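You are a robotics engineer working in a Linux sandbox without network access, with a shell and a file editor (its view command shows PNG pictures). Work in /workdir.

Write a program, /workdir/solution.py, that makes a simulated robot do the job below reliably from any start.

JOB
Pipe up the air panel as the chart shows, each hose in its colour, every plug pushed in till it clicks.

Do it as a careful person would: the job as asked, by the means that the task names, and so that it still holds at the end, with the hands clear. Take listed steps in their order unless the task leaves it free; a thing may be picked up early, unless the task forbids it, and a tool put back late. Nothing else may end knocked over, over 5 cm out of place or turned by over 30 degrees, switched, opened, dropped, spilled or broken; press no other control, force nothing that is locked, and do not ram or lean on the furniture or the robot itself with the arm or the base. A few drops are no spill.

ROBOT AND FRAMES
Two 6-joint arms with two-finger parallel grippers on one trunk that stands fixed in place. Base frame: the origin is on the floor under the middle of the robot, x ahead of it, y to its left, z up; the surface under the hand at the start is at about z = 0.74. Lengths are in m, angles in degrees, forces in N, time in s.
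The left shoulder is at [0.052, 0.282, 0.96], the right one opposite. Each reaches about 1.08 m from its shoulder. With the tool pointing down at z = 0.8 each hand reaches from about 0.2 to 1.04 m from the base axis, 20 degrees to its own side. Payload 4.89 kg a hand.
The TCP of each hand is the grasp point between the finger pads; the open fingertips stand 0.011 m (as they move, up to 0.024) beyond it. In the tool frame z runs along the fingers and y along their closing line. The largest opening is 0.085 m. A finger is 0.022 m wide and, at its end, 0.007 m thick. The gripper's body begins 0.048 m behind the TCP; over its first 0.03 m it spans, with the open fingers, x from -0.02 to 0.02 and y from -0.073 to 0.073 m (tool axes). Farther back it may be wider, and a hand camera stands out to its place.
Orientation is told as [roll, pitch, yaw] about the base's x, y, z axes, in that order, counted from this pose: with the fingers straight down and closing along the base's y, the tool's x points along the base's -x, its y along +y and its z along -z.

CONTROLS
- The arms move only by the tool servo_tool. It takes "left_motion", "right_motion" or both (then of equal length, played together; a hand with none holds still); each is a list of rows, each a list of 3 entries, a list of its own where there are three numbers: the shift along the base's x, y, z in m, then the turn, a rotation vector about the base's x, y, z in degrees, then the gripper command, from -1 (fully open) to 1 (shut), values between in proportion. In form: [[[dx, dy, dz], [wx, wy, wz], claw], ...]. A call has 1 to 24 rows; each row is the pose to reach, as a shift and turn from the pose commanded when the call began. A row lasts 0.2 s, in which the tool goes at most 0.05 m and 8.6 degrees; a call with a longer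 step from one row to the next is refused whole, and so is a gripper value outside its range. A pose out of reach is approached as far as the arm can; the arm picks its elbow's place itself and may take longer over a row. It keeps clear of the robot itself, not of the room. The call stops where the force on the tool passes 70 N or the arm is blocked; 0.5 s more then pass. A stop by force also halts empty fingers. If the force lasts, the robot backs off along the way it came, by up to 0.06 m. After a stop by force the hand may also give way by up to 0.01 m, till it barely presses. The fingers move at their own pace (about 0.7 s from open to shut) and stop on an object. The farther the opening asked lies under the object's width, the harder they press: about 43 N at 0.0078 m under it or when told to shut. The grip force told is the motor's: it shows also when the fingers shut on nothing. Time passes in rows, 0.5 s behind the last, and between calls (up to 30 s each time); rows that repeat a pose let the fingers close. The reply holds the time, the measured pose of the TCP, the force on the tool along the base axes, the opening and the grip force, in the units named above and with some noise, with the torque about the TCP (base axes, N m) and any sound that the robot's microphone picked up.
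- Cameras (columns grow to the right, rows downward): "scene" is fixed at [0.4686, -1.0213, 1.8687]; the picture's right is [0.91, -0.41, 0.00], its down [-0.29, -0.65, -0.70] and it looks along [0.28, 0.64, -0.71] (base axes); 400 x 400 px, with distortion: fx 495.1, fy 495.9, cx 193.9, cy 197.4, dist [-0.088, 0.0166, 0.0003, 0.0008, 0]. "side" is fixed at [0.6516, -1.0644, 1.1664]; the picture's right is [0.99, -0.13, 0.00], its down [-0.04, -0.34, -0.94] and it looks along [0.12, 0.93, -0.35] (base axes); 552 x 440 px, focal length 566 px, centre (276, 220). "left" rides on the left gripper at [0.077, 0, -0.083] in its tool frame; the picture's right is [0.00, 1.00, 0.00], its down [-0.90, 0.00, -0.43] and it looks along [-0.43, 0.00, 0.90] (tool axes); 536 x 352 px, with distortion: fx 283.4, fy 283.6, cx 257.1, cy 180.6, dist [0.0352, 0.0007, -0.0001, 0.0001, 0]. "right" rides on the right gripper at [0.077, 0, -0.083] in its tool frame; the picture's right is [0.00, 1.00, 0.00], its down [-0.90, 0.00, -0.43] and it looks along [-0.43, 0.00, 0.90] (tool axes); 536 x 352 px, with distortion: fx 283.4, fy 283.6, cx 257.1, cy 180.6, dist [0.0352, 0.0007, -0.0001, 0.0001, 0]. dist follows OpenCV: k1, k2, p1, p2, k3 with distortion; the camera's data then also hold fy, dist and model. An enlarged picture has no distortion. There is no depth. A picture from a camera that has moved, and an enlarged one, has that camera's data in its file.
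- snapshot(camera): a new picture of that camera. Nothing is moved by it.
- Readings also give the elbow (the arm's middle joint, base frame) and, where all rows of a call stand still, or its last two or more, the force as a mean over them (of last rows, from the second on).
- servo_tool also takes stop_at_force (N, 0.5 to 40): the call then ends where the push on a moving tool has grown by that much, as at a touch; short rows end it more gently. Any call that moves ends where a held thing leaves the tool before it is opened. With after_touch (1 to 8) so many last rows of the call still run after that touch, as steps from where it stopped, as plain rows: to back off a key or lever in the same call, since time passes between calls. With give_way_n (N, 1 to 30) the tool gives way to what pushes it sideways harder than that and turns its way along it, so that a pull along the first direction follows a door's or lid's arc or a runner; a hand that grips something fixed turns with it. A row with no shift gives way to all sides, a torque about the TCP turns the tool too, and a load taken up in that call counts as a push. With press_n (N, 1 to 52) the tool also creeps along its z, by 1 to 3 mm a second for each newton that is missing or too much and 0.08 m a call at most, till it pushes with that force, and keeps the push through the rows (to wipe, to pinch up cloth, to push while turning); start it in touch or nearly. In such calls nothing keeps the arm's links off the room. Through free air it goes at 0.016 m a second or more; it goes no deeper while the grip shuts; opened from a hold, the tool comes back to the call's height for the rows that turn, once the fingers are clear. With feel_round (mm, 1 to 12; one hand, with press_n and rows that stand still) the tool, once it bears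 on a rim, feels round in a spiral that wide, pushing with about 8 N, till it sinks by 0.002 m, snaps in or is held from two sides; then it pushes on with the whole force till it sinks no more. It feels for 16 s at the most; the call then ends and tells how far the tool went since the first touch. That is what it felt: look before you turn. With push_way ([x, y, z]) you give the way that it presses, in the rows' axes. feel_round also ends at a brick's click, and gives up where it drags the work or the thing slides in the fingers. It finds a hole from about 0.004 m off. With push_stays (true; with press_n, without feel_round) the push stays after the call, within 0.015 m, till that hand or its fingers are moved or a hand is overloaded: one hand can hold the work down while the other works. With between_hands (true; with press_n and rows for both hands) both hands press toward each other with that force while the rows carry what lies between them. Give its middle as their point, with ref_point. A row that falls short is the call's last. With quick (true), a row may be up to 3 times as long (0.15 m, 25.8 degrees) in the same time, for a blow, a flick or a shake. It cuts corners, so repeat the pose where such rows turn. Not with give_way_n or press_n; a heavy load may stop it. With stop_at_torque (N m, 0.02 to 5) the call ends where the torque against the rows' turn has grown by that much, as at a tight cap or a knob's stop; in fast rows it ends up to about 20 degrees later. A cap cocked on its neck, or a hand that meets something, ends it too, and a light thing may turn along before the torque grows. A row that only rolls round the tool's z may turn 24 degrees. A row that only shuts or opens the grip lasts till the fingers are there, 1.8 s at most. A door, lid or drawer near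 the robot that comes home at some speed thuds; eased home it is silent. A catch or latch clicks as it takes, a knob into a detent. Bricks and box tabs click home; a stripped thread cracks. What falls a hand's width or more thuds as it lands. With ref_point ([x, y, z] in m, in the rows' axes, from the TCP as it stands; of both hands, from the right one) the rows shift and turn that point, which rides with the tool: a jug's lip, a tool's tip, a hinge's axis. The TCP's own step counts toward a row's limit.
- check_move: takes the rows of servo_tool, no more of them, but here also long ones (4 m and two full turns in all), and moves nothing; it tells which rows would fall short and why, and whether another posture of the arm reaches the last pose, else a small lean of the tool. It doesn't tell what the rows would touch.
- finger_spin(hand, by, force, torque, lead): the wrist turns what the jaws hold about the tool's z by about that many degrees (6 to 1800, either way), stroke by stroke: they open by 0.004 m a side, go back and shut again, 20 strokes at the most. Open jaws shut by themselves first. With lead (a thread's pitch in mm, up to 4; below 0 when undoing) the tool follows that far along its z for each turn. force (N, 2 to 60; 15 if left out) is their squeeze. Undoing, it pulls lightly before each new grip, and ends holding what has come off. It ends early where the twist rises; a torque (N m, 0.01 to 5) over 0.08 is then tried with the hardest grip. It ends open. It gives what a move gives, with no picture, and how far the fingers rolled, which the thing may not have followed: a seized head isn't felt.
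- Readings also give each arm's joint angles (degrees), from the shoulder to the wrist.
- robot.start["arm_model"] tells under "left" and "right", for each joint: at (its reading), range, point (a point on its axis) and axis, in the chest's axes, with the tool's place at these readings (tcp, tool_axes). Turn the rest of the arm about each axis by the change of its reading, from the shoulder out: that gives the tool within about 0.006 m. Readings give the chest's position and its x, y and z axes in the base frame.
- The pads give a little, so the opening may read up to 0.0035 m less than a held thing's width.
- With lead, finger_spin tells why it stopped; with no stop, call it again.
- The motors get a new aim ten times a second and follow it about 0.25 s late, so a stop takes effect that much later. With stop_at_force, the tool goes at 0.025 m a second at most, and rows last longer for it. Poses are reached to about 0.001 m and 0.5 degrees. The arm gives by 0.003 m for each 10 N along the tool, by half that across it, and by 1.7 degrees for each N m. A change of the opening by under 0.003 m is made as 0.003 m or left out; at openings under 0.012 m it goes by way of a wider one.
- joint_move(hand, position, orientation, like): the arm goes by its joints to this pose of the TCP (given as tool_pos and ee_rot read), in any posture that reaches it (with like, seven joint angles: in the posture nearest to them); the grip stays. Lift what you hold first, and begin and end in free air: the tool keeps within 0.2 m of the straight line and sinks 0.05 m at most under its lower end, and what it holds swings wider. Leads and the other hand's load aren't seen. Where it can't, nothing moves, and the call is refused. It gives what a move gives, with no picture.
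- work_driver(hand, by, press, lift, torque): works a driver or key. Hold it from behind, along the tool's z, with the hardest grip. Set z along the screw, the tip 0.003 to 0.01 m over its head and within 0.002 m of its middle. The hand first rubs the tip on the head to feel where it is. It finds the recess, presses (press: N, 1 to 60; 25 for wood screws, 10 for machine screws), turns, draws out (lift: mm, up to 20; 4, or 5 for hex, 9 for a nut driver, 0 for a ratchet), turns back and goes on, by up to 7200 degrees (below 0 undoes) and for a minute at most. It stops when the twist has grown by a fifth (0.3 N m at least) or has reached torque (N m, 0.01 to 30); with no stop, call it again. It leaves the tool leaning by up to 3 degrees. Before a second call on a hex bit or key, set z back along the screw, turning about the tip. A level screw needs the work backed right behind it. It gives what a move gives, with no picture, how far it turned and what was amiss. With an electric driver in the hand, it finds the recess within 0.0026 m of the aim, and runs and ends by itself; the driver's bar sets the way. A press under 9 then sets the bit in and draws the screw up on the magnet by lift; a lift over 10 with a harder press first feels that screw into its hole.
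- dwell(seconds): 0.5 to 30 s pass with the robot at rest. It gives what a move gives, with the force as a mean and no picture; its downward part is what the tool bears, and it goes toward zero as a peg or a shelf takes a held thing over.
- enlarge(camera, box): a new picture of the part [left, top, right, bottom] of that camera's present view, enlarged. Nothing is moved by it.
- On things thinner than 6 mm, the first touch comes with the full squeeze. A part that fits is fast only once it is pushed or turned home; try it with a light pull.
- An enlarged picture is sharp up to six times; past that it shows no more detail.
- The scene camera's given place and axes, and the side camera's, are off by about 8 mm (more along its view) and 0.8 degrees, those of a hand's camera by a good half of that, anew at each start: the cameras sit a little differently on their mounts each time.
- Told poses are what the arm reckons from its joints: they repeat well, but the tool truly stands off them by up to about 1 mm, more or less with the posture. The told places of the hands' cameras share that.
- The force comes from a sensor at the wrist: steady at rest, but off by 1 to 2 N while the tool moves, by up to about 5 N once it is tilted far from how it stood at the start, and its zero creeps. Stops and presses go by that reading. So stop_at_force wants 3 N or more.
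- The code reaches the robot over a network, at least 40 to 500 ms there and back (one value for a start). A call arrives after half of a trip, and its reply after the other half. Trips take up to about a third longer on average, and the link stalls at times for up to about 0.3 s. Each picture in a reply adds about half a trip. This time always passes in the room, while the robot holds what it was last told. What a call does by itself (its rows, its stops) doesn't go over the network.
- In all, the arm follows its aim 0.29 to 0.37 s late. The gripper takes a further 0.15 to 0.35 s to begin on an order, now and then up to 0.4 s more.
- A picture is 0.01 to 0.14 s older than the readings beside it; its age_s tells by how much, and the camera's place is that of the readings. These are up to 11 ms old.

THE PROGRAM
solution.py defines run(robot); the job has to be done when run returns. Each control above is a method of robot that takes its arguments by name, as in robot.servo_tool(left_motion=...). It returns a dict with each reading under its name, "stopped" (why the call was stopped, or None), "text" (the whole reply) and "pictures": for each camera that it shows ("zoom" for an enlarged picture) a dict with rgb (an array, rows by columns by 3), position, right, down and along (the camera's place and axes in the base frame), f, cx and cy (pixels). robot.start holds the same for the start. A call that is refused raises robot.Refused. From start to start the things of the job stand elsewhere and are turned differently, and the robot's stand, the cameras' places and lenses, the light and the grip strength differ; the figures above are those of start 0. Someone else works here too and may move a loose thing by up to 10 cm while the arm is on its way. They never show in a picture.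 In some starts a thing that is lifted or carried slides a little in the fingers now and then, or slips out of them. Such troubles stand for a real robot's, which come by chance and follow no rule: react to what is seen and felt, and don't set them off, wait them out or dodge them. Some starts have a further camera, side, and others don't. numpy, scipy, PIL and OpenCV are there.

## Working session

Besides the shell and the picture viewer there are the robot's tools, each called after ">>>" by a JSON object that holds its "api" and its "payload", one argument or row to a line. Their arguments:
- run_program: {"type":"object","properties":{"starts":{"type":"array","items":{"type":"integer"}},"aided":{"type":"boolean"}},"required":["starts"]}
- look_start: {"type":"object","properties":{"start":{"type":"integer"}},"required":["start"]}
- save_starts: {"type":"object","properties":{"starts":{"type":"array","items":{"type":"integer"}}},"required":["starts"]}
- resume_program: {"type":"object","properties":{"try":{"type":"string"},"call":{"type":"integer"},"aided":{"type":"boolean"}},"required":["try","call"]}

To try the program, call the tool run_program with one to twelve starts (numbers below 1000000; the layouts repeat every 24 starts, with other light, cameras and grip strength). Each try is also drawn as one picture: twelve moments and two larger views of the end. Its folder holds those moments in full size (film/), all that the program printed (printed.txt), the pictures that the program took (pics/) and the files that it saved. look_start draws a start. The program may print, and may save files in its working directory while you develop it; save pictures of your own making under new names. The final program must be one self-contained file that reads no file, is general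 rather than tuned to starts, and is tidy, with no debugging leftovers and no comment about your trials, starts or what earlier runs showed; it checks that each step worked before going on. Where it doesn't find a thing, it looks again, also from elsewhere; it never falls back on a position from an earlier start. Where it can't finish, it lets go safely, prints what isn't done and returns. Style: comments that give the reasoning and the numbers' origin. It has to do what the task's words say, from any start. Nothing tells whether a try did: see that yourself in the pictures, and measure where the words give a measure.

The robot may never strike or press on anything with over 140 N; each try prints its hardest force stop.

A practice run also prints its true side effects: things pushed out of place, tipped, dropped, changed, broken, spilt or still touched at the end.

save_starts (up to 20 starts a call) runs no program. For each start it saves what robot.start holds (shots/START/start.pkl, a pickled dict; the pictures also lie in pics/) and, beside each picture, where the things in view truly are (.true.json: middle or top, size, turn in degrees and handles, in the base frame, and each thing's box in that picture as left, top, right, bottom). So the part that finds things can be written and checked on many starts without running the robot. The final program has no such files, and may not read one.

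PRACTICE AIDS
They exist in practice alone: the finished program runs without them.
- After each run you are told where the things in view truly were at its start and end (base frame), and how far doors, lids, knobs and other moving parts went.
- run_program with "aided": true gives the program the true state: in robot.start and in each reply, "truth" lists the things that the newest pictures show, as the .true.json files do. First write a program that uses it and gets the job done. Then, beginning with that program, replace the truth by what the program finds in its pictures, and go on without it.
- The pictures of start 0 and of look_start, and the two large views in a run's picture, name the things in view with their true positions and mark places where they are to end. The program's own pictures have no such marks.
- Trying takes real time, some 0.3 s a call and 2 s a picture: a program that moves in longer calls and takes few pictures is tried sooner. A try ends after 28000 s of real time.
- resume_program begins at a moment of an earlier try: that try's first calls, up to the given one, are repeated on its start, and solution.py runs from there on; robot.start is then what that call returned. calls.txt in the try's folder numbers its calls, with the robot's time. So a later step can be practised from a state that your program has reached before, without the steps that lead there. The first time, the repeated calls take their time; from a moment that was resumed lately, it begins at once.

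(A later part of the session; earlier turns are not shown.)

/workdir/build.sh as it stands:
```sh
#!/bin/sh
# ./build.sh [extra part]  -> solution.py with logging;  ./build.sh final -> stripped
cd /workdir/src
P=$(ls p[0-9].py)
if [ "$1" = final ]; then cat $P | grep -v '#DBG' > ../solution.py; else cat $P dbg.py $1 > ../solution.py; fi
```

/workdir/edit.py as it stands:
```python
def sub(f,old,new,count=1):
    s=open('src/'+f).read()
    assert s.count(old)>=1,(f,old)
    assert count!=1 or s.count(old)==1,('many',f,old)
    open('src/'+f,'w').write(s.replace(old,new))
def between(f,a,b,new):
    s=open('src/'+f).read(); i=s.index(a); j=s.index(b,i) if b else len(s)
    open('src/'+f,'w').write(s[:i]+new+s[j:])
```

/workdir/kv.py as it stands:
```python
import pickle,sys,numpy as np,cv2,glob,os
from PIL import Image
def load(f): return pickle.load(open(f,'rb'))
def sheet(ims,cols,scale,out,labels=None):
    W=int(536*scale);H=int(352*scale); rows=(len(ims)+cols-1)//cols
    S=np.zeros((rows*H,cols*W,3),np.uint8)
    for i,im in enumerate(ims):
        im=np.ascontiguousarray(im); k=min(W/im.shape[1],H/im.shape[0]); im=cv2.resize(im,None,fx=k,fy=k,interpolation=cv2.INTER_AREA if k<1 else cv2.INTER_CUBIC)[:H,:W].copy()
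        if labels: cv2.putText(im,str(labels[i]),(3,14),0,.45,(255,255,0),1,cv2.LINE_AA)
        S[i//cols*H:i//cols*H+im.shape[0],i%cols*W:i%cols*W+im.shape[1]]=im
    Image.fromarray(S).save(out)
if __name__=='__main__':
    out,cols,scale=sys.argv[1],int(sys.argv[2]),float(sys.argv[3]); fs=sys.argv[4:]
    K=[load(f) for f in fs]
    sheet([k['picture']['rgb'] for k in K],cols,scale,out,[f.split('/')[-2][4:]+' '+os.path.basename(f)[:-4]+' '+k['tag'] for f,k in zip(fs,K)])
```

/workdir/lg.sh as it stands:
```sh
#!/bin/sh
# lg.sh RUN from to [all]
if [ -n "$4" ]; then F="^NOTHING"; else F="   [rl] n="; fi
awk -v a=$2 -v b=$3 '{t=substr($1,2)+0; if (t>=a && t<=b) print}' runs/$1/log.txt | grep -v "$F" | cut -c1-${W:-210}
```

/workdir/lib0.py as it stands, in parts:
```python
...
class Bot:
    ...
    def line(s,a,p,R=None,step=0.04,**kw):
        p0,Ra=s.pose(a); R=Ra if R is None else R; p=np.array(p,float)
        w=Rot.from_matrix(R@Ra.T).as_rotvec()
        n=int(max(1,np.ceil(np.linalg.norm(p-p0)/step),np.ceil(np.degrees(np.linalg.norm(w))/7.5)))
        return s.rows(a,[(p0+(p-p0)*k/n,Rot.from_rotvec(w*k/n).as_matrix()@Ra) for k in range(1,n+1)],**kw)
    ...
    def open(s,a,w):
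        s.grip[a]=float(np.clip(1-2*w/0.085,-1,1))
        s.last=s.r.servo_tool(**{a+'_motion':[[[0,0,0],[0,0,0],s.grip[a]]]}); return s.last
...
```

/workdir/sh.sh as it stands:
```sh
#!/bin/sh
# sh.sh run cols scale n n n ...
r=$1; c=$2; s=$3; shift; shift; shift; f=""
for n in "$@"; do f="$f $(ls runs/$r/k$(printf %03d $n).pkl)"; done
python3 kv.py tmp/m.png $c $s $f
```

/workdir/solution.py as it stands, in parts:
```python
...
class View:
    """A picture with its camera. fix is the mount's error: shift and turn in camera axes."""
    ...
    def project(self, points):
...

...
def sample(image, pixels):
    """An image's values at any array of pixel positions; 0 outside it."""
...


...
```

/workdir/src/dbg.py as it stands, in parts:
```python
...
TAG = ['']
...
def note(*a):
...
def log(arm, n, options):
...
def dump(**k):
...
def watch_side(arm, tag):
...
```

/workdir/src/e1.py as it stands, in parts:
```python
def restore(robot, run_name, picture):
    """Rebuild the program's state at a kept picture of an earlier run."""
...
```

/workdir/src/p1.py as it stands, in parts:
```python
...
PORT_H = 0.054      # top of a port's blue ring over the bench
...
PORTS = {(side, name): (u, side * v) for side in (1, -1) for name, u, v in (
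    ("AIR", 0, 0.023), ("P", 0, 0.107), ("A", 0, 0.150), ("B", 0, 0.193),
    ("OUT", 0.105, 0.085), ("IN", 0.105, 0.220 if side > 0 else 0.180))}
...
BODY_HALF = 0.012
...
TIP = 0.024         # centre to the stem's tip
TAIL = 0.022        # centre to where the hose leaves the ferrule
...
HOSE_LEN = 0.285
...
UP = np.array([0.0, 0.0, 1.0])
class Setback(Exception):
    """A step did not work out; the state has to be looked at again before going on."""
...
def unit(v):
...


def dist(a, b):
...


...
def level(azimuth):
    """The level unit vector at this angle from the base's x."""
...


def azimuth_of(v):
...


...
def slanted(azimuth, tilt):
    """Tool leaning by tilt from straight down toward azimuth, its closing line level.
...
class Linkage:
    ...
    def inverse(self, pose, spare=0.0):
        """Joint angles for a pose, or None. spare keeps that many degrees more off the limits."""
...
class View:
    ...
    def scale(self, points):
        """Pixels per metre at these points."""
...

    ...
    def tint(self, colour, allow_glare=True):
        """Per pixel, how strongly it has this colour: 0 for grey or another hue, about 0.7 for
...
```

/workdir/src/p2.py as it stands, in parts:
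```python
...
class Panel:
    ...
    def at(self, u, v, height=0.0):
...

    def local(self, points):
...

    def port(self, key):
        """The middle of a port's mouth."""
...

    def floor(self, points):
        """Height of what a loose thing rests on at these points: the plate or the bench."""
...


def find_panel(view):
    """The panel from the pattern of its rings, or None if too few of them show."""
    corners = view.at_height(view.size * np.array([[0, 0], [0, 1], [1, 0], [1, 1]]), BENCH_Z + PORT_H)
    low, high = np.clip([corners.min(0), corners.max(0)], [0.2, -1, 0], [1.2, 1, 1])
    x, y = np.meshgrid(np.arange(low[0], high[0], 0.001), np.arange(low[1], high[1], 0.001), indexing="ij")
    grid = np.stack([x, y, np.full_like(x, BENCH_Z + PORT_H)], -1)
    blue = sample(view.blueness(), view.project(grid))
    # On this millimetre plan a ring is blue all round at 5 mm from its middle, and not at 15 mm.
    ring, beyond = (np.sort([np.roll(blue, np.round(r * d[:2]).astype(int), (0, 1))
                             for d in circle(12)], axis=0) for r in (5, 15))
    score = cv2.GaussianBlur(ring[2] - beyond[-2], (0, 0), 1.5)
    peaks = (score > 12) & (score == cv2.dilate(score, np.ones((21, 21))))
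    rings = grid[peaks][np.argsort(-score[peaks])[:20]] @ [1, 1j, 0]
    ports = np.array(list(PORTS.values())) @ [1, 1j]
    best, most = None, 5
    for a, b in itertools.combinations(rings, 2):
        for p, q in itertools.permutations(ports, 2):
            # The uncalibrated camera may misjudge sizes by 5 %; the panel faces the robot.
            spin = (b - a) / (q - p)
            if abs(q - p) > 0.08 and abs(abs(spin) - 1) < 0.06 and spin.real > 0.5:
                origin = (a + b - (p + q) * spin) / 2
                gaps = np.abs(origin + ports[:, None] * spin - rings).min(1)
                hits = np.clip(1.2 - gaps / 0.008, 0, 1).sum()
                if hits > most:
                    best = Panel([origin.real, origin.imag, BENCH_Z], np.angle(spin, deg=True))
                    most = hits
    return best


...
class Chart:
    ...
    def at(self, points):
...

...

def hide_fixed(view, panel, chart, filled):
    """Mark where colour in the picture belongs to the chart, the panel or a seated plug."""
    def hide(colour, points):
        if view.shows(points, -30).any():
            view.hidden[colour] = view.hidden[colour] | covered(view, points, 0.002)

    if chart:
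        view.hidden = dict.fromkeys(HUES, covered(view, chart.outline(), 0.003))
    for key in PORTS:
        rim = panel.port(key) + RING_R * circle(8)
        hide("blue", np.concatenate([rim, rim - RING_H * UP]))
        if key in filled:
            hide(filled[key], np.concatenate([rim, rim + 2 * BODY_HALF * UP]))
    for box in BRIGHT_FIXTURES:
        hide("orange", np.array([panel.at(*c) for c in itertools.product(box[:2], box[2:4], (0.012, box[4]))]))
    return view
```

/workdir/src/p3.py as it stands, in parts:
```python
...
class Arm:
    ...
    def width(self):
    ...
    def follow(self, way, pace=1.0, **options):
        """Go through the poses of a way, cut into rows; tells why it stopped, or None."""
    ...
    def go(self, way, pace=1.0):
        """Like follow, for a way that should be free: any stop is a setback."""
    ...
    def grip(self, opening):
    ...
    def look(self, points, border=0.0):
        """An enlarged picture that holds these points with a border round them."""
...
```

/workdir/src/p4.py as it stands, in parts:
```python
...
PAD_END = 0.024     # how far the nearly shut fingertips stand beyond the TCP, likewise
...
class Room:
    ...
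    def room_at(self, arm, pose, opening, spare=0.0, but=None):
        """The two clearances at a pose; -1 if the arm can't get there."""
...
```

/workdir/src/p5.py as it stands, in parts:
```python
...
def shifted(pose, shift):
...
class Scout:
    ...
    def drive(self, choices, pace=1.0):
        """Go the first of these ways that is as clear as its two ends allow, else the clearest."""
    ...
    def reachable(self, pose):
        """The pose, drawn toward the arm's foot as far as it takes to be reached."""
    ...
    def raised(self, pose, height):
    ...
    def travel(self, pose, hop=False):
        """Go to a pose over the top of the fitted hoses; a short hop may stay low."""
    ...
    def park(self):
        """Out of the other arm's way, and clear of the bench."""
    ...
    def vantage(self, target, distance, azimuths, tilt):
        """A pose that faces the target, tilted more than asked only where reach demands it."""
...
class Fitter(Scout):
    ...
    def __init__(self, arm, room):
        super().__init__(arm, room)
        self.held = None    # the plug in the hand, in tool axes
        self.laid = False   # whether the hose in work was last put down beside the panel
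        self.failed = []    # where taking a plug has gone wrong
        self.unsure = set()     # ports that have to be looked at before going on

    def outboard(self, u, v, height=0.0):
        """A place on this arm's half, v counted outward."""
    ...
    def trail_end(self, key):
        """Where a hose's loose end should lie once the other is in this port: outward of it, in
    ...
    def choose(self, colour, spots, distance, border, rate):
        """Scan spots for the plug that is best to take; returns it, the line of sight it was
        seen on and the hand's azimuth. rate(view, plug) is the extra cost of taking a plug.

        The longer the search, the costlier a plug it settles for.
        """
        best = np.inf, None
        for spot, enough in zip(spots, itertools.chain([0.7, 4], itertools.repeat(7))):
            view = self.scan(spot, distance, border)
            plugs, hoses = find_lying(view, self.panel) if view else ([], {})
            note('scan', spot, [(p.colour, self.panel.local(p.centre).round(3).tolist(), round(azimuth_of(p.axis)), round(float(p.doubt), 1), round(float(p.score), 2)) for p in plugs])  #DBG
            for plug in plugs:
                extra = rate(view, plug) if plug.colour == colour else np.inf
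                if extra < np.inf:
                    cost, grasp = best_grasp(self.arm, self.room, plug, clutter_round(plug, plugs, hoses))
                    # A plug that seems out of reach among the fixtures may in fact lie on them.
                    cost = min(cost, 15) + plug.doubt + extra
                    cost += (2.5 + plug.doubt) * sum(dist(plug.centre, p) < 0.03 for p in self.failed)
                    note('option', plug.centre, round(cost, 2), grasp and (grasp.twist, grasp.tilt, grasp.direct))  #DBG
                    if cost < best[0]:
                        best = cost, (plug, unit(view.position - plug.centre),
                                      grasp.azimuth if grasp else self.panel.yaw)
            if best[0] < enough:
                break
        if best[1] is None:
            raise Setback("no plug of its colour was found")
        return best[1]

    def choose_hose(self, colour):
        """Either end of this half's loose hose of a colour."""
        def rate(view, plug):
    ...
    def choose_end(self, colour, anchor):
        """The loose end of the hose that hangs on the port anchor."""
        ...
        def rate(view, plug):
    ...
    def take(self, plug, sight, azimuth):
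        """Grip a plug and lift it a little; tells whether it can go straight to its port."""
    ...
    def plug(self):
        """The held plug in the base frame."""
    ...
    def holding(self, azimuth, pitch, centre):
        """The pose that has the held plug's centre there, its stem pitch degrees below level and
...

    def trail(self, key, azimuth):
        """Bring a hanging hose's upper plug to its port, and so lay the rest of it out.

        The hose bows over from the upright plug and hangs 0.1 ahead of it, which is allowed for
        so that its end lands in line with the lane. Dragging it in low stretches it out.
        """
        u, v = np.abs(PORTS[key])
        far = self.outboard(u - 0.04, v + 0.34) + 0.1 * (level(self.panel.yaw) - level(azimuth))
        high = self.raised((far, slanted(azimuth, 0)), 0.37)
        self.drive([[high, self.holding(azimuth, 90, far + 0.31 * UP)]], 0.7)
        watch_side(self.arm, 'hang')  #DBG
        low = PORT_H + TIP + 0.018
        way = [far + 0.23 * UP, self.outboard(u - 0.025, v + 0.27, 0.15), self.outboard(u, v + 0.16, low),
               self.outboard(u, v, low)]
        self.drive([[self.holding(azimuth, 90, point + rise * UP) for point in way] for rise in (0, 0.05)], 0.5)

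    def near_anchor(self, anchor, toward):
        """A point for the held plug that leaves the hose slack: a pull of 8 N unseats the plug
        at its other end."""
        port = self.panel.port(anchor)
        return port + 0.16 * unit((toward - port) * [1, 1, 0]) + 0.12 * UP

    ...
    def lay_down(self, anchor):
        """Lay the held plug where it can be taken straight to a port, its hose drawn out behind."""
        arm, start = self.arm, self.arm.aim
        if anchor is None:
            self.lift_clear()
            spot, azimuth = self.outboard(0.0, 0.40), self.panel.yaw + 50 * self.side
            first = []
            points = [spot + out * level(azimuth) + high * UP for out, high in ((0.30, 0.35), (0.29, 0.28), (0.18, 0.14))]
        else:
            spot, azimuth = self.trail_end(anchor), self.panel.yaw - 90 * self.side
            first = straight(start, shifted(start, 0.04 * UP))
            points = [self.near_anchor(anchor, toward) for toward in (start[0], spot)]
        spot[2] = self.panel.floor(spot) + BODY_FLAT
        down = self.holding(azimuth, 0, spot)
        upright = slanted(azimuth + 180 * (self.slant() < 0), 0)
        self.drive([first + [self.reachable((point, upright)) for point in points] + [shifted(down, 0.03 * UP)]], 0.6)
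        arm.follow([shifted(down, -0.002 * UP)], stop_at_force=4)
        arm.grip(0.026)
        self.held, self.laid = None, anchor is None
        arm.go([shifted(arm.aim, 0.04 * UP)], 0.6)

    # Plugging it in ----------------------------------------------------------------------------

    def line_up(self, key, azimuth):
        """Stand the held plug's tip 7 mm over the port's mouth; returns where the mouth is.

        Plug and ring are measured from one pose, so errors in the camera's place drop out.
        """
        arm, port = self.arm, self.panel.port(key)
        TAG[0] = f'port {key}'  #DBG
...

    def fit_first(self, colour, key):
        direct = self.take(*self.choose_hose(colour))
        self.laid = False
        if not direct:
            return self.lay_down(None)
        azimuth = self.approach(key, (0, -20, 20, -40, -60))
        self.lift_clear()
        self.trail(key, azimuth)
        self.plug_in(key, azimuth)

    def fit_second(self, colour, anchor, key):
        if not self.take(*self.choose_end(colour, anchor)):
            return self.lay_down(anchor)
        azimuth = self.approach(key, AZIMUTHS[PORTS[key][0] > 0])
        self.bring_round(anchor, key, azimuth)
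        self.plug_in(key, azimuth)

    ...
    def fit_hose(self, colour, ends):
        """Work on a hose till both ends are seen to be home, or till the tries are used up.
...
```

>>> {"api": "resume_program", "payload": {
  "try": "013_start1",
  "call": 79,
  "aided": true
}}

```text
start 1: the program ran to its end; ended at 168 s after 12 calls; force stops 0; side effects: tube green gate b is still touched; picture: runs/016_start1/film.png
truly, at the start (base frame, m): blue air hose middle [0.899, 0.158, 0.743]; blue plug middle [0.908, -0.009, 0.746], turned -169.0 degrees; blue plug middle [0.891, 0.326, 0.746], turned -168.0 degrees; green air hose middle [0.956, 0.168, 0.743]; green plug middle [0.958, 0.0, 0.746], turned -172.0 degrees; green plug middle [0.955, 0.336, 0.746], turned -173.0 degrees; orange air hose middle [0.978, 0.114, 0.743]; orange plug middle [0.982, -0.054, 0.746], turned -169.0 degrees; orange plug middle [0.975, 0.281, 0.746], turned -170.0 degrees; blue air hose middle [0.921, -0.319, 0.744]; blue plug middle [0.879, -0.156, 0.747], turned -79.0 degrees; blue plug middle [0.948, -0.484, 0.746], turned -173.0 degrees; green air hose middle [0.969, -0.25, 0.743]; green plug middle [0.941, -0.085, 0.746], turned -170.0 degrees; green plug middle [0.995, -0.416, 0.746], turned -170.0 degrees; orange air hose middle [0.885, -0.334, 0.743]
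truly, at the end (base frame, m): blue air hose middle [0.899, 0.158, 0.743]; blue plug middle [0.908, -0.009, 0.746], turned -169.0 degrees; blue plug middle [0.891, 0.326, 0.746], turned -168.0 degrees; green air hose middle [0.956, 0.168, 0.743]; green plug middle [0.958, 0.0, 0.746], turned -172.0 degrees; green plug middle [0.955, 0.336, 0.746], turned -173.0 degrees; orange air hose middle [0.978, 0.114, 0.743]; orange plug middle [0.982, -0.054, 0.746], turned -169.0 degrees; orange plug middle [0.975, 0.281, 0.746], turned -170.0 degrees; blue air hose middle [0.737, -0.145, 0.859]; blue plug middle [0.715, -0.073, 0.8], turned 11.0 degrees; blue plug middle [0.715, -0.157, 0.8], turned 180.0 degrees; green air hose middle [0.767, -0.27, 0.807]; green plug middle [0.77, -0.412, 0.747], turned 167.0 degrees; green plug middle [0.715, -0.198, 0.828], turned -180.0 degrees; orange air hose middle [0.885, -0.334, 0.743]
[([0.759, -0.506, 0.877], None), ([0.745, -0.555, 0.751], 61), ([0.687, -0.5, 0.916], 1)]
[([0.765, -0.463, 0.837], None), ([0.747, -0.552, 0.747], 87), ([0.698, -0.448, 0.871], 1)]
[([0.769, -0.43, 0.813], None), ([0.742, -0.548, 0.747], 90), ([0.712, -0.385, 0.841], 1)]
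[([0.759, -0.392, 0.804], None), ([0.744, -0.535, 0.747], 90), ([0.719, -0.317, 0.827], 1)]
[([0.766, -0.32, 0.805], None), ([0.764, -0.464, 0.747], 89), ([0.72, -0.246, 0.827], 1)]
[([0.767, -0.27, 0.807], None), ([0.77, -0.412, 0.747], 87), ([0.715, -0.198, 0.828], 1)]
```

```bash
cd /workdir && ./sh.sh 016_start1 3 1 1 2 3 4 5 6
```

```text
(no output)
```

View /workdir/tmp/m.png

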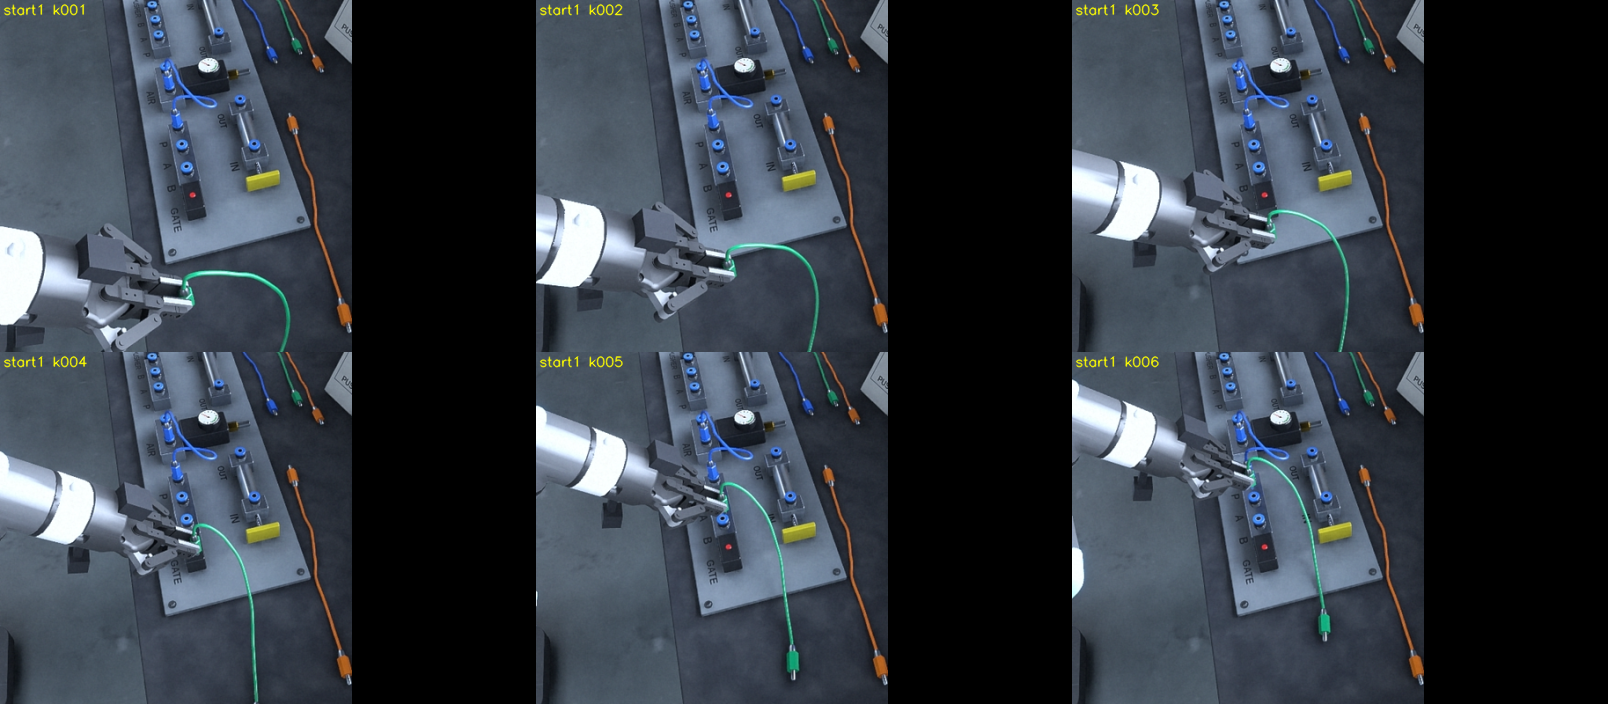

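```bash
cd /workdir && cat > t25.py <<'E'
import pickle,numpy as np,cv2
from solution import *
from kv import sheet
ims=[]
for s in range(0,24,2):
    st=pickle.load(open(f'shots/{s}/start.pkl','rb'))
    v=View(st['pictures']['scene'])
    x,y=np.meshgrid(np.arange(0.45,1.3,0.004),np.arange(1.0,-1.0,-0.004),indexing='ij')
    g=np.stack([x,y,np.full_like(x,.74)],-1)
    im=sample(v.rgb,v.project(g))[::-1].copy()
    for yy in (-.8,-.6,0,.6,.8): cv2.line(im,(int((1-yy)/.004),0),(int((1-yy)/.004),im.shape[0]),(255,255,0),1)
    for xx in (.6,.8): r=im.shape[0]-int((xx-.45)/.004); cv2.line(im,(0,r),(im.shape[1],r),(255,0,255),1)
    ims.append(im)
rows=[np.concatenate(ims[i:i+3],1) for i in range(0,12,3)]
cv2.imwrite('tmp/m.png',np.concatenate(rows)[...,::-1])
E
./build.sh && python3 t25.py
```

```text
(no output)
```

View /workdir/tmp/m.png

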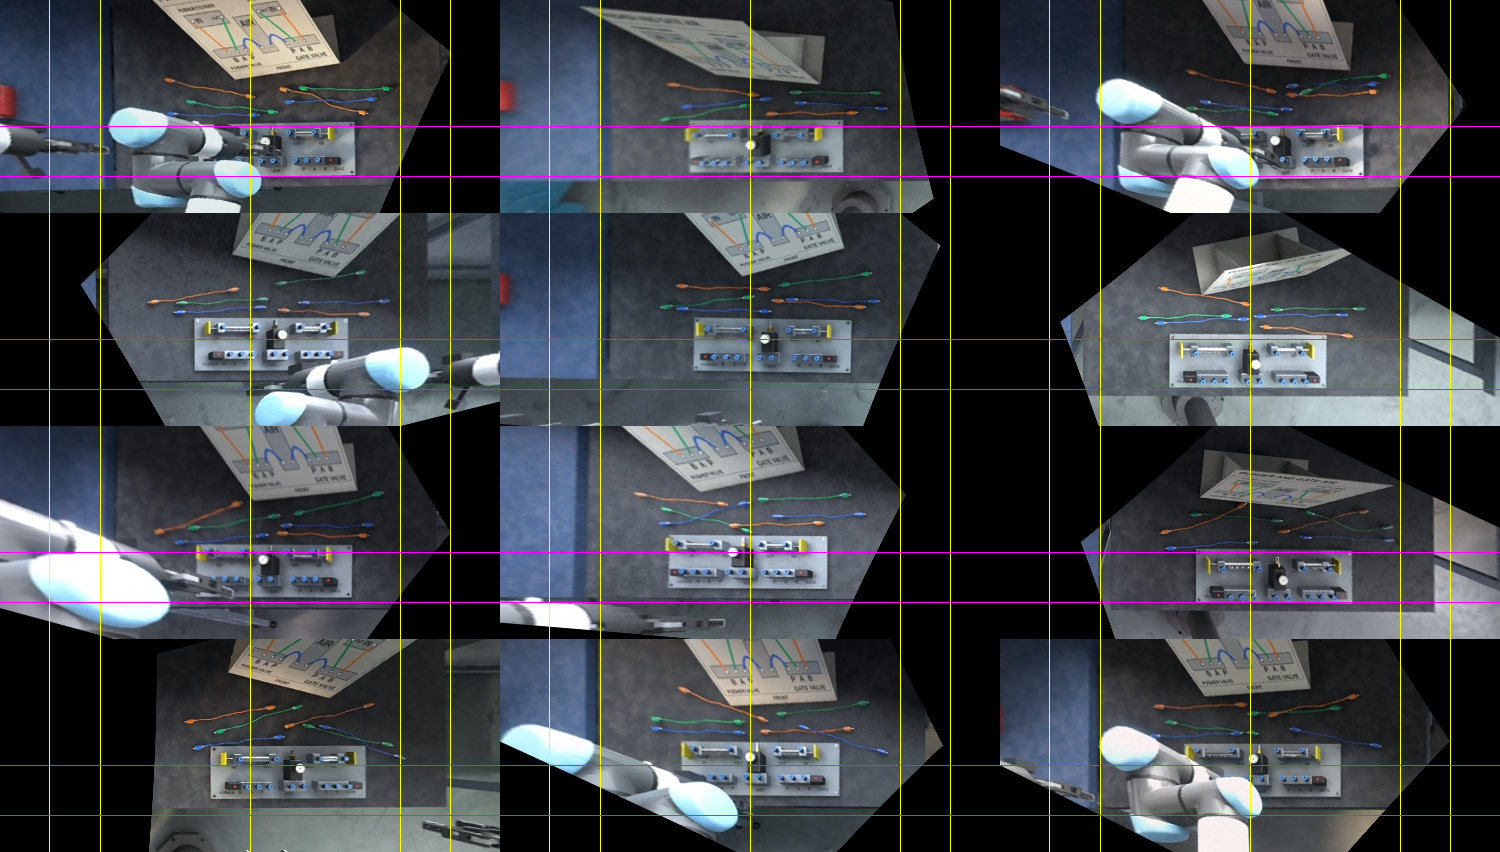

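```bash
cd /workdir && cat > e.py <<'E'
from edit import *
sub('p2.py','''def hide_fixed(view, panel, chart, filled):''','''def trace_hose(views, colour, start, step):
    """Follow a hose that leaves start upward through views from three places. Returns points a
    step apart, as far as it is plainly seen.

    Many guesses grow side by side, each bending no tighter than the hose can, and those that
    lie on its colour in all the views live on. So it is followed behind things and across itself.
    """
    images = [cv2.GaussianBlur(view.tint(colour), (0, 0), 0.0012 * view.scale(start)) for view in views]
    dice = np.random.default_rng(0)
    paths, ways, totals, shown = start[None, None], UP[None], np.zeros(1), np.ones((1, 1))
    for _ in range(int(HOSE_LEN / step)):
        parents = np.repeat(np.arange(len(paths)), 12000 // len(paths))
        bent = unit(ways[parents] + dice.normal(0, step / 0.03, (len(parents), 3)))
        points = paths[parents, -1] + step * bent
        tints = np.array([sample(image, view.project(points)) for image, view in zip(images, views)])
        totals = totals[parents] + np.log(tints + 0.06).mean(0) - 0.8 * dist(bent, ways[parents]) ** 2
        order = np.argsort(-totals)
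        # One guess to each 2 mm cell keeps them from all being the same.
        kept = order[np.sort(np.unique((points[order] / 0.002).round(), axis=0, return_index=True)[1])[:400]]
        paths = np.concatenate([paths[parents[kept]], points[kept, None]], 1)
        shown = np.column_stack([shown[parents[kept]], tints.min(0)[kept] > 0.2])
        ways, totals = bent[kept], totals[kept]
    # It counts as lost where four points running are not seen.
    lost = np.append(np.convolve(shown[0], np.ones(4), "valid") == 0, True).argmax()
    note('trace', ''.join('#' if s else '.' for s in shown[0]), lost)  #DBG
    return paths[0, :lost + 1]


def hide_fixed(view, panel, chart, filled):''')

between('p5.py','    def trail(self, key, azimuth):','    def near_anchor(','''    def trail(self, key, azimuth):
        """Bring a hanging hose's upper plug to its port, and so lay the rest of it out.

        The hose bows over from the upright plug, and its end hangs 0.055 ahead of it and 0.255
        below, swinging by some 0.04. The bench ends 0.09 in front of the ports and 0.65 to the
        side, so the end is landed well inside that. The hand comes down at a slant, which tips
        the lower plug over outward, and drags it in low till it is in line with the lane.
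        """
        u, v = np.abs(PORTS[key])
        aside = 0.055 * (level(self.panel.yaw) - level(azimuth))
        far = self.outboard(0.04, 0.53) + aside
        high = self.raised((far, slanted(azimuth, 0)), 0.37)
        self.drive([[high, self.holding(azimuth, 90, far + 0.29 * UP)]], 0.6)
        watch_side(self.arm, 'hang')  #DBG
        low = PORT_H + TIP + 0.018
        way = [self.outboard(0.01, 0.46, 0.21) + aside, self.outboard(-0.02, 0.40, 0.14),
               self.outboard(-0.02, 0.33, low), self.outboard(u, v, low)]
        self.drive([[self.holding(azimuth, 90, point + rise * UP) for point in way] for rise in (0, 0.05)], 0.5)

''')
sub('p5.py','''            spot, azimuth = self.outboard(0.0, 0.40), self.panel.yaw + 50 * self.side''',
 '''            spot, azimuth = self.outboard(0.01, 0.38), self.panel.yaw + 40 * self.side''')

sub('p5.py','''    # Plugging it in ----''','''    # Fetching a loose end out of an awkward place ----------------------------------------------

    def pinches(self, colour, anchor):
        """Poses in which the fingers can take the hose that hangs on the port anchor, each with
        the length of hose up to there; the farthest from the port come first."""
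        arm, step = self.arm, 0.008
        arm.opening = Arm.FULL_OPENING
        TAG[0] = 'trace'  #DBG
        spot, views = self.panel.at(*PORTS[anchor]), []
        for tilt, aside in ((20, 0), (-10, -0.07), (-10, 0.07)):
            pose = self.vantage(spot, 0.38, [self.panel.yaw], tilt)
            if pose is None:
                raise Setback("the hose can't be seen from three places")
            self.travel(self.reachable(shifted(pose, aside * pose[1][:, 1])), hop=True)
            views.append(arm.look(spot, 0.17))
        points = trace_hose(views, colour, self.panel.port(anchor) + UP * (BODY_HALF + TAIL), step)
        dump(kind='trace', points=points)  #DBG
        # Under 0.1 from the port a grip has no say over the end; the last 0.03 are the plug's.
        for k in range(min(len(points) - 3, int((HOSE_LEN - 0.03) / step)), int(0.1 / step), -1):
            onward = unit(points[k + 2] - points[k - 2])
            if (points[k, 2] > self.panel.bench - 0.002 and abs(onward[2]) < 0.85
                    and self.panel.local(points[k])[1] * self.side > 0.03):
                tips = max(points[k, 2] - 0.010, self.panel.floor(points[k]) + 0.0005)
                for flip in (0, 180):
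                    pose = np.append(points[k, :2], tips + PAD_END), slanted(azimuth_of(onward) + flip, 0)
                    if np.all(self.room.room_at(arm, pose, 0.024, 2) > [0.003, -0.025]):
                        yield pose, flip, k * step

    def draw_out(self, colour, anchor):
        """Take a hose by its length and swing it out beside the panel. This is for an end that
        can't be taken where it is: among the fixtures, or hanging over the bench's edge."""
        arm, foot = self.arm, self.panel.at(*PORTS[anchor])
        outward = azimuth_of(self.trail_end(anchor) - foot)
        for pose, flip, length in self.pinches(colour, anchor):
            # It goes round by the back, away from the edge, with a quarter of the length slack.
            bearing, facing = azimuth_of(pose[0] - foot), azimuth_of(np.cross(pose[1][:, 1], UP))
            sweep = self.side * ((self.side * (outward - bearing) + 130) % 360 - 130)
            swing = sweep + (outward + flip - facing - sweep + 180) % 360 - 180
            arc = [(foot + 0.65 * length * level(bearing + t * sweep) + UP * (PORT_H + BODY_HALF + TAIL + 0.35 * length),
                    slanted(facing + t * swing, 0)) for t in np.linspace(0, 1, 5)]
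            joints = [arm.linkage.inverse(point, 2) for point in [pose] + arc]
            if all(q is not None for q in joints) and np.abs(np.diff(joints, axis=0)).max() < 120:
                break
        else:
            raise Setback("the hose can't be taken anywhere")
        note('pinch', self.panel.local(pose[0]), round(facing), flip, length, 'sweep', round(sweep), round(swing))  #DBG
        arm.opening = 0.024
        self.travel(shifted(pose, 0.03 * UP))
        arm.follow([pose], stop_at_force=5)
        arm.grip(0)
        if not 0.0012 < arm.width() < 0.006:
            raise Setback(f"the fingers shut to {arm.width() * 1000:.0f} mm, which is no hose")
        # The farther out the grip, the lower it has to come for the plug to rest on the bench.
        downs = [(np.append(arc[-1][0][:2], self.panel.bench + PAD_END + height), arc[-1][1])
                 for height in np.arange(0.5 * (HOSE_LEN - length), 0.15, 0.01)]
        down = next((pose for pose in downs if self.room.room_at(arm, pose, 0.024)[0] > 0.008), arc[-1])
        self.drive([[shifted(pose, 0.03 * UP)] + arc + [down]], 0.5)
        watch_side(self.arm, 'drawn')  #DBG
        arm.grip(0.024)
        arm.go([shifted(arm.aim, 0.05 * UP)], 0.6)

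    # Plugging it in ----''')

sub('p5.py','''        """Scan spots for the plug that is best to take; returns it, the line of sight it was
        seen on and the hand's azimuth. rate(view, plug) is the extra cost of taking a plug.
''','''        """Scan spots for the plug that is best to take. Returns the cost, and the plug with the
        line of sight it was seen on and the hand's azimuth, or None if there is none.
        rate(view, plug) is the extra cost of taking a plug.
''')
sub('p5.py','''        if best[1] is None:
            raise Setback("no plug of its colour was found")
        return best[1]
''','''        return best
''')
between('p5.py','    def fit_first(self, colour, key):','        self.laid = False\n        if not direct','''    def fit_first(self, colour, key):
        _, choice = self.choose_hose(colour)
        if choice is None:
            raise Setback("no plug of its colour was found")
        direct = self.take(*choice)
''')
sub('p5.py','''        if not self.take(*self.choose_end(colour, anchor)):
            return self.lay_down(anchor)
''','''        cost, choice = self.choose_end(colour, anchor)
        # A doubtful plug gets its turn only once drawing the hose out has not helped.
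        self.drawn = choice is None or (cost > 7 and not self.drawn)
        if self.drawn:
            return self.draw_out(colour, anchor)
        if not self.take(*choice):
            return self.lay_down(anchor)
''')
sub('p5.py','''        self.failed = []    # where''','''        self.drawn = False  # whether its loose end has just been drawn out
        self.failed = []    # where''')
E
python3 e.py && cat src/res.py > src/e1.py && cat >> src/e1.py <<'E'

def run(robot):
    name, pic, colour, anchor, key = CASE
    f, F = restore(robot, name, pic)
    f.room.filled.update(FILLED)
    f.fit_hose(colour, [anchor, key])
    f.park()
CASE = '013_start1', 29, 'green', (-1,'A'), (-1,'OUT')
FILLED = {(-1,'P'):'blue', (-1,'AIR'):'blue', (-1,'A'):'green'}
E
./build.sh e1.py; grep -n " 174\.[0-9] s" runs/013_start1/calls.txt;  grep -n " 376\.[0-9] s" runs/013_start8/calls.txt
```

```text
88:88 174.4 s servo_tool
89:89 174.4 s enlarge
180:180 376.6 s servo_tool
181:181 376.7 s enlarge
```

>>> {"api": "resume_program", "payload": {
  "try": "013_start1",
  "call": 89,
  "aided": true
}}

```text
start 1: the program ran to its end; ended at 291 s after 64 calls; force stops 0; side effects: none; picture: runs/017_start1/film.png
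truly, at the start (base frame, m): blue air hose middle [0.899, 0.158, 0.743]; blue plug middle [0.908, -0.009, 0.746], turned -169.0 degrees; blue plug middle [0.891, 0.326, 0.746], turned -168.0 degrees; green air hose middle [0.956, 0.168, 0.743]; green plug middle [0.958, 0.0, 0.746], turned -172.0 degrees; green plug middle [0.955, 0.336, 0.746], turned -173.0 degrees; orange air hose middle [0.978, 0.114, 0.743]; orange plug middle [0.982, -0.054, 0.746], turned -169.0 degrees; orange plug middle [0.975, 0.281, 0.746], turned -170.0 degrees; blue air hose middle [0.921, -0.319, 0.744]; blue plug middle [0.879, -0.156, 0.747], turned -79.0 degrees; blue plug middle [0.948, -0.484, 0.746], turned -173.0 degrees; green air hose middle [0.969, -0.25, 0.743]; green plug middle [0.941, -0.085, 0.746], turned -170.0 degrees; green plug middle [0.995, -0.416, 0.746], turned -170.0 degrees; orange air hose middle [0.885, -0.334, 0.743]
truly, at the end (base frame, m): blue air hose middle [0.899, 0.158, 0.743]; blue plug middle [0.908, -0.009, 0.746], turned -169.0 degrees; blue plug middle [0.891, 0.326, 0.746], turned -168.0 degrees; green air hose middle [0.956, 0.168, 0.743]; green plug middle [0.958, 0.0, 0.746], turned -172.0 degrees; green plug middle [0.955, 0.336, 0.746], turned -173.0 degrees; orange air hose middle [0.978, 0.114, 0.743]; orange plug middle [0.982, -0.054, 0.746], turned -169.0 degrees; orange plug middle [0.975, 0.281, 0.746], turned -170.0 degrees; blue air hose middle [0.738, -0.145, 0.858]; blue plug middle [0.715, -0.073, 0.8], turned 11.0 degrees; blue plug middle [0.715, -0.157, 0.8], turned 180.0 degrees; green air hose middle [0.781, -0.158, 0.857]; green plug middle [0.82, -0.135, 0.8], turned 152.0 degrees; green plug middle [0.715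, -0.2, 0.8], turned -180.0 degrees; orange air hose middle [0.885, -0.334, 0.743]
green hose A-OUT: the right arm was stopped: stopped in row 5 (right hand): the held thing left the tool; the commanded pose is now the measured one
```

```bash
cd /workdir && W=200 ./lg.sh 017_start1 0 9999 | grep -v "scan\|option" | head -70
```

```text
[178.1]    pic k001 end green
[181.0]    pic k002 end green
[183.5]    pic k003 end green
[185.8]    pic k004 end green
[188.7]    pic k005 end green
[191.2]    pic k006 trace
[193.0]    pic k007 trace
[195.2]    pic k008 trace
[195.2] trace ####.#############################.. 33
[195.2] pinch [-0.0961 -0.2428  0.0245] -152 0 0.20800000000000002 sweep 57 73
[212.5]    pic k009 drawn
[218.4]    pic k010 end green
[223.8]    pic k011 close green
[225.2]    pic k012 close green
[225.2] pinpoint [ 0.7659 -0.4414  0.7451] -84 -0.4 miss 0.09 behind 0.69 fill 0.89
[225.2] grasp [ 0.0506 -0.3922  0.0065] -84 0 moved [-0.0002  0.0001  0.    ] 0.0 0 -45 0.025 True
[230.1] down [-0.0002  0.0017  0.0007]
[232.2]    pic k013 held
[232.2] measure 0.72 [-0.4147 -0.064  -0.825 ] [ 3.226  -0.1731  0.244 ] w 0.0147 behind 0.35
[232.2] hold slant 45 covered 12 past -1.8
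[232.2] approach (-1, 'OUT') [0.0217 0.0217 0.0217 0.0217 0.0059 0.0217]
[236.5] SETBACK the right arm was stopped: stopped in row 5 (right hand): the held thing left the tool; the commanded pose is now the measured one
[236.5]    pic k014 setback
[242.8]    pic k015 end green
[248.0]    pic k016 close green
[249.4]    pic k017 close green
[249.4] pinpoint [ 0.7779 -0.4387  0.7458] -83 -0.5 miss 0.1 behind 0.69 fill 0.89
[249.4] grasp [ 0.0626 -0.3896  0.0065] -83 0 moved [-0.0001  0.0005  0.    ] 0.0 0 -45 0.025 True
[253.8] down [-0.0005  0.0002  0.0005]
[255.9]    pic k018 held
[255.9] measure 0.72 [-0.145   0.1364 -1.4509] [ 0.9326 -0.1274 -0.3039] w 0.0147 behind 0.32
[255.9] hold slant 45 covered 13 past -1.0
[255.9] approach (-1, 'OUT') [0.0208 0.0208 0.0208 0.0208 0.0054 0.0208]
[265.4]    pic k019 port (-1, 'OUT')
[265.4] measure 0.83 [ 2.0192  0.7672 -0.7783] [-6.4867  3.1522  0.4649] w 0.0147 behind 0.31
[265.4] hold slant 48 covered 13 past -2.6
[265.4]    pic k020 port (-1, 'OUT')
[265.4] ring [-1.1896  0.0824  0.02  ] 0.85
[271.2] probe 0.00043252900975510045 [ 0.084  -0.082  -0.4325] [ 1.7 -0.   1.9]
[275.4] felt 0.006970932803587293 [-1.4769  0.9556 -6.9709]
[276.5] push 22 -0.012588341935525445 snap 0.0147 39.8
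[279.5]    pic k021 seat (-1, 'OUT')
[279.5] lift (-1, 'OUT') None 0.2
```

```bash
cd /workdir && cat >> src/e1.py <<'E'
CASE = '013_start8', 58, 'orange', (-1,'B'), (-1,'IN')
FILLED = {(-1,'P'):'blue', (-1,'AIR'):'blue', (-1,'A'):'green', (-1,'OUT'):'green', (-1,'B'):'orange'}
E
./build.sh e1.py
```

```text
(no output)
```

>>> {"api": "resume_program", "payload": {
  "try": "013_start8",
  "call": 181,
  "aided": true
}}

```text
start 8: the program ran to its end; ended at 473 s after 48 calls; force stops 0; side effects: none; picture: runs/018_start8/film.png
truly, at the start (base frame, m): blue air hose middle [0.901, 0.093, 0.743]; blue plug middle [0.899, -0.074, 0.746], turned -173.0 degrees; blue plug middle [0.903, 0.261, 0.746], turned -172.0 degrees; green air hose middle [0.932, 0.159, 0.743]; green plug middle [0.955, -0.007, 0.746], turned -165.0 degrees; green plug middle [0.91, 0.326, 0.746], turned -166.0 degrees; orange air hose middle [0.991, 0.099, 0.743]; orange plug middle [0.989, -0.069, 0.746], turned -171.0 degrees; orange plug middle [0.994, 0.267, 0.746], turned -172.0 degrees; blue air hose middle [0.948, -0.336, 0.743]; blue plug middle [0.948, -0.168, 0.746], turned 45.0 degrees; blue plug middle [0.948, -0.504, 0.746], turned -169.0 degrees; green air hose middle [1.032, -0.305, 0.743]; green plug middle [1.007, -0.139, 0.746], turned -160.0 degrees; green plug middle [1.057, -0.471, 0.746], turned -161.0 degrees; orange air hose middle [0.933, -0.282, 0.743]
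truly, at the end (base frame, m): blue air hose middle [0.901, 0.093, 0.743]; blue plug middle [0.899, -0.074, 0.746], turned -173.0 degrees; blue plug middle [0.903, 0.261, 0.746], turned -172.0 degrees; green air hose middle [0.932, 0.159, 0.743]; green plug middle [0.955, -0.007, 0.746], turned -165.0 degrees; green plug middle [0.91, 0.326, 0.746], turned -166.0 degrees; orange air hose middle [0.991, 0.099, 0.743]; orange plug middle [0.989, -0.069, 0.746], turned -171.0 degrees; orange plug middle [0.994, 0.267, 0.746], turned -172.0 degrees; blue air hose middle [0.734, -0.198, 0.852]; blue plug middle [0.715, -0.123, 0.8], turned 36.0 degrees; blue plug middle [0.715, -0.207, 0.8], turned -177.0 degrees; green air hose middle [0.78, -0.201, 0.869]; green plug middle [0.715, -0.25, 0.8], turned -61.0 degrees; green plug middle [0.82, -0.185, 0.8], turned -90.0 degrees; orange air hose middle [0.793, -0.274, 0.874]
```

```bash
cd /workdir && W=200 ./lg.sh 018_start8 0 9999 | grep -v "scan\|option" | head -70;  grep -h "probe\|felt" runs/013_*/log.txt | awk '{print $2, substr($3,1,6)}' | sort | awk '{a[$1" "substr($2,1,5)]++} END{for(k in a) print k,a[k]}' | sort
```

```text
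[379.9]    pic k001 end orange
[382.8]    pic k002 end orange
[385.9]    pic k003 end orange
[389.1]    pic k004 end orange
[391.6]    pic k005 end orange
[393.8]    pic k006 trace
[395.6]    pic k007 trace
[397.3]    pic k008 trace
[397.3] trace ##...##########################..... 31
[397.3] pinch [-0.0936 -0.2913  0.0245] -151 0 0.2 sweep 55 72
[413.7]    pic k009 drawn
[419.9]    pic k010 end orange
[424.2]    pic k011 close orange
[425.9]    pic k012 close orange
[425.9] pinpoint [ 0.728  -0.5341  0.7461] -101 -1.1 miss 0.11 behind 0.8 fill 0.88
[425.9] grasp [ 0.013  -0.4339  0.0065] -101 0 moved [0.0009 0.0008 0.    ] 0.0 0 -45 0.025 True
[431.0] down [ 0.0008 -0.     -0.0003]
[433.4]    pic k013 held
[433.4] measure 0.72 [-0.8345 -0.2373 -0.848 ] [2.4431 0.1008 0.1173] w 0.0148 behind 0.38
[433.4] hold slant 45 covered 13 past 0.1
[433.4] approach (-1, 'IN') [0.0197 0.0197 0.0197 0.0197 0.0197 0.0197]
[442.8]    pic k014 port (-1, 'IN')
[442.8] measure 0.97 [ 1.2215 -0.1015 -0.4163] [-0.648   0.4445 -0.3599] w 0.0148 behind 0.37
[442.8] hold slant 46 covered 15 past -1.0
[442.8]    pic k015 port (-1, 'IN')
[442.8] ring [-0.3555 -0.6226 -0.31  ] 0.85
[448.9] probe 0.000585967739831883 [-0.1155 -1.6892 -0.586 ] [ 1.3 -2.9  0.9]
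[457.9] felt 0.008464057361969535 [ 0.5363 -0.145  -8.4641]
[459.0] push 22 -0.013443184031490203 snap 0.0148 27.0
[461.9]    pic k016 seat (-1, 'IN')
[461.9] lift (-1, 'IN') None 0.2
felt 0.005 1
felt 0.006 23
felt 0.007 18
felt 0.008 10
felt 0.009 2
probe -0.00 11
probe -1.10 1
probe -4.23 1
probe 0.000 26
probe 0.001 13
probe 0.002 3
probe 0.003 47
probe 0.004 22
probe 0.005 25
probe 7.496 1
```

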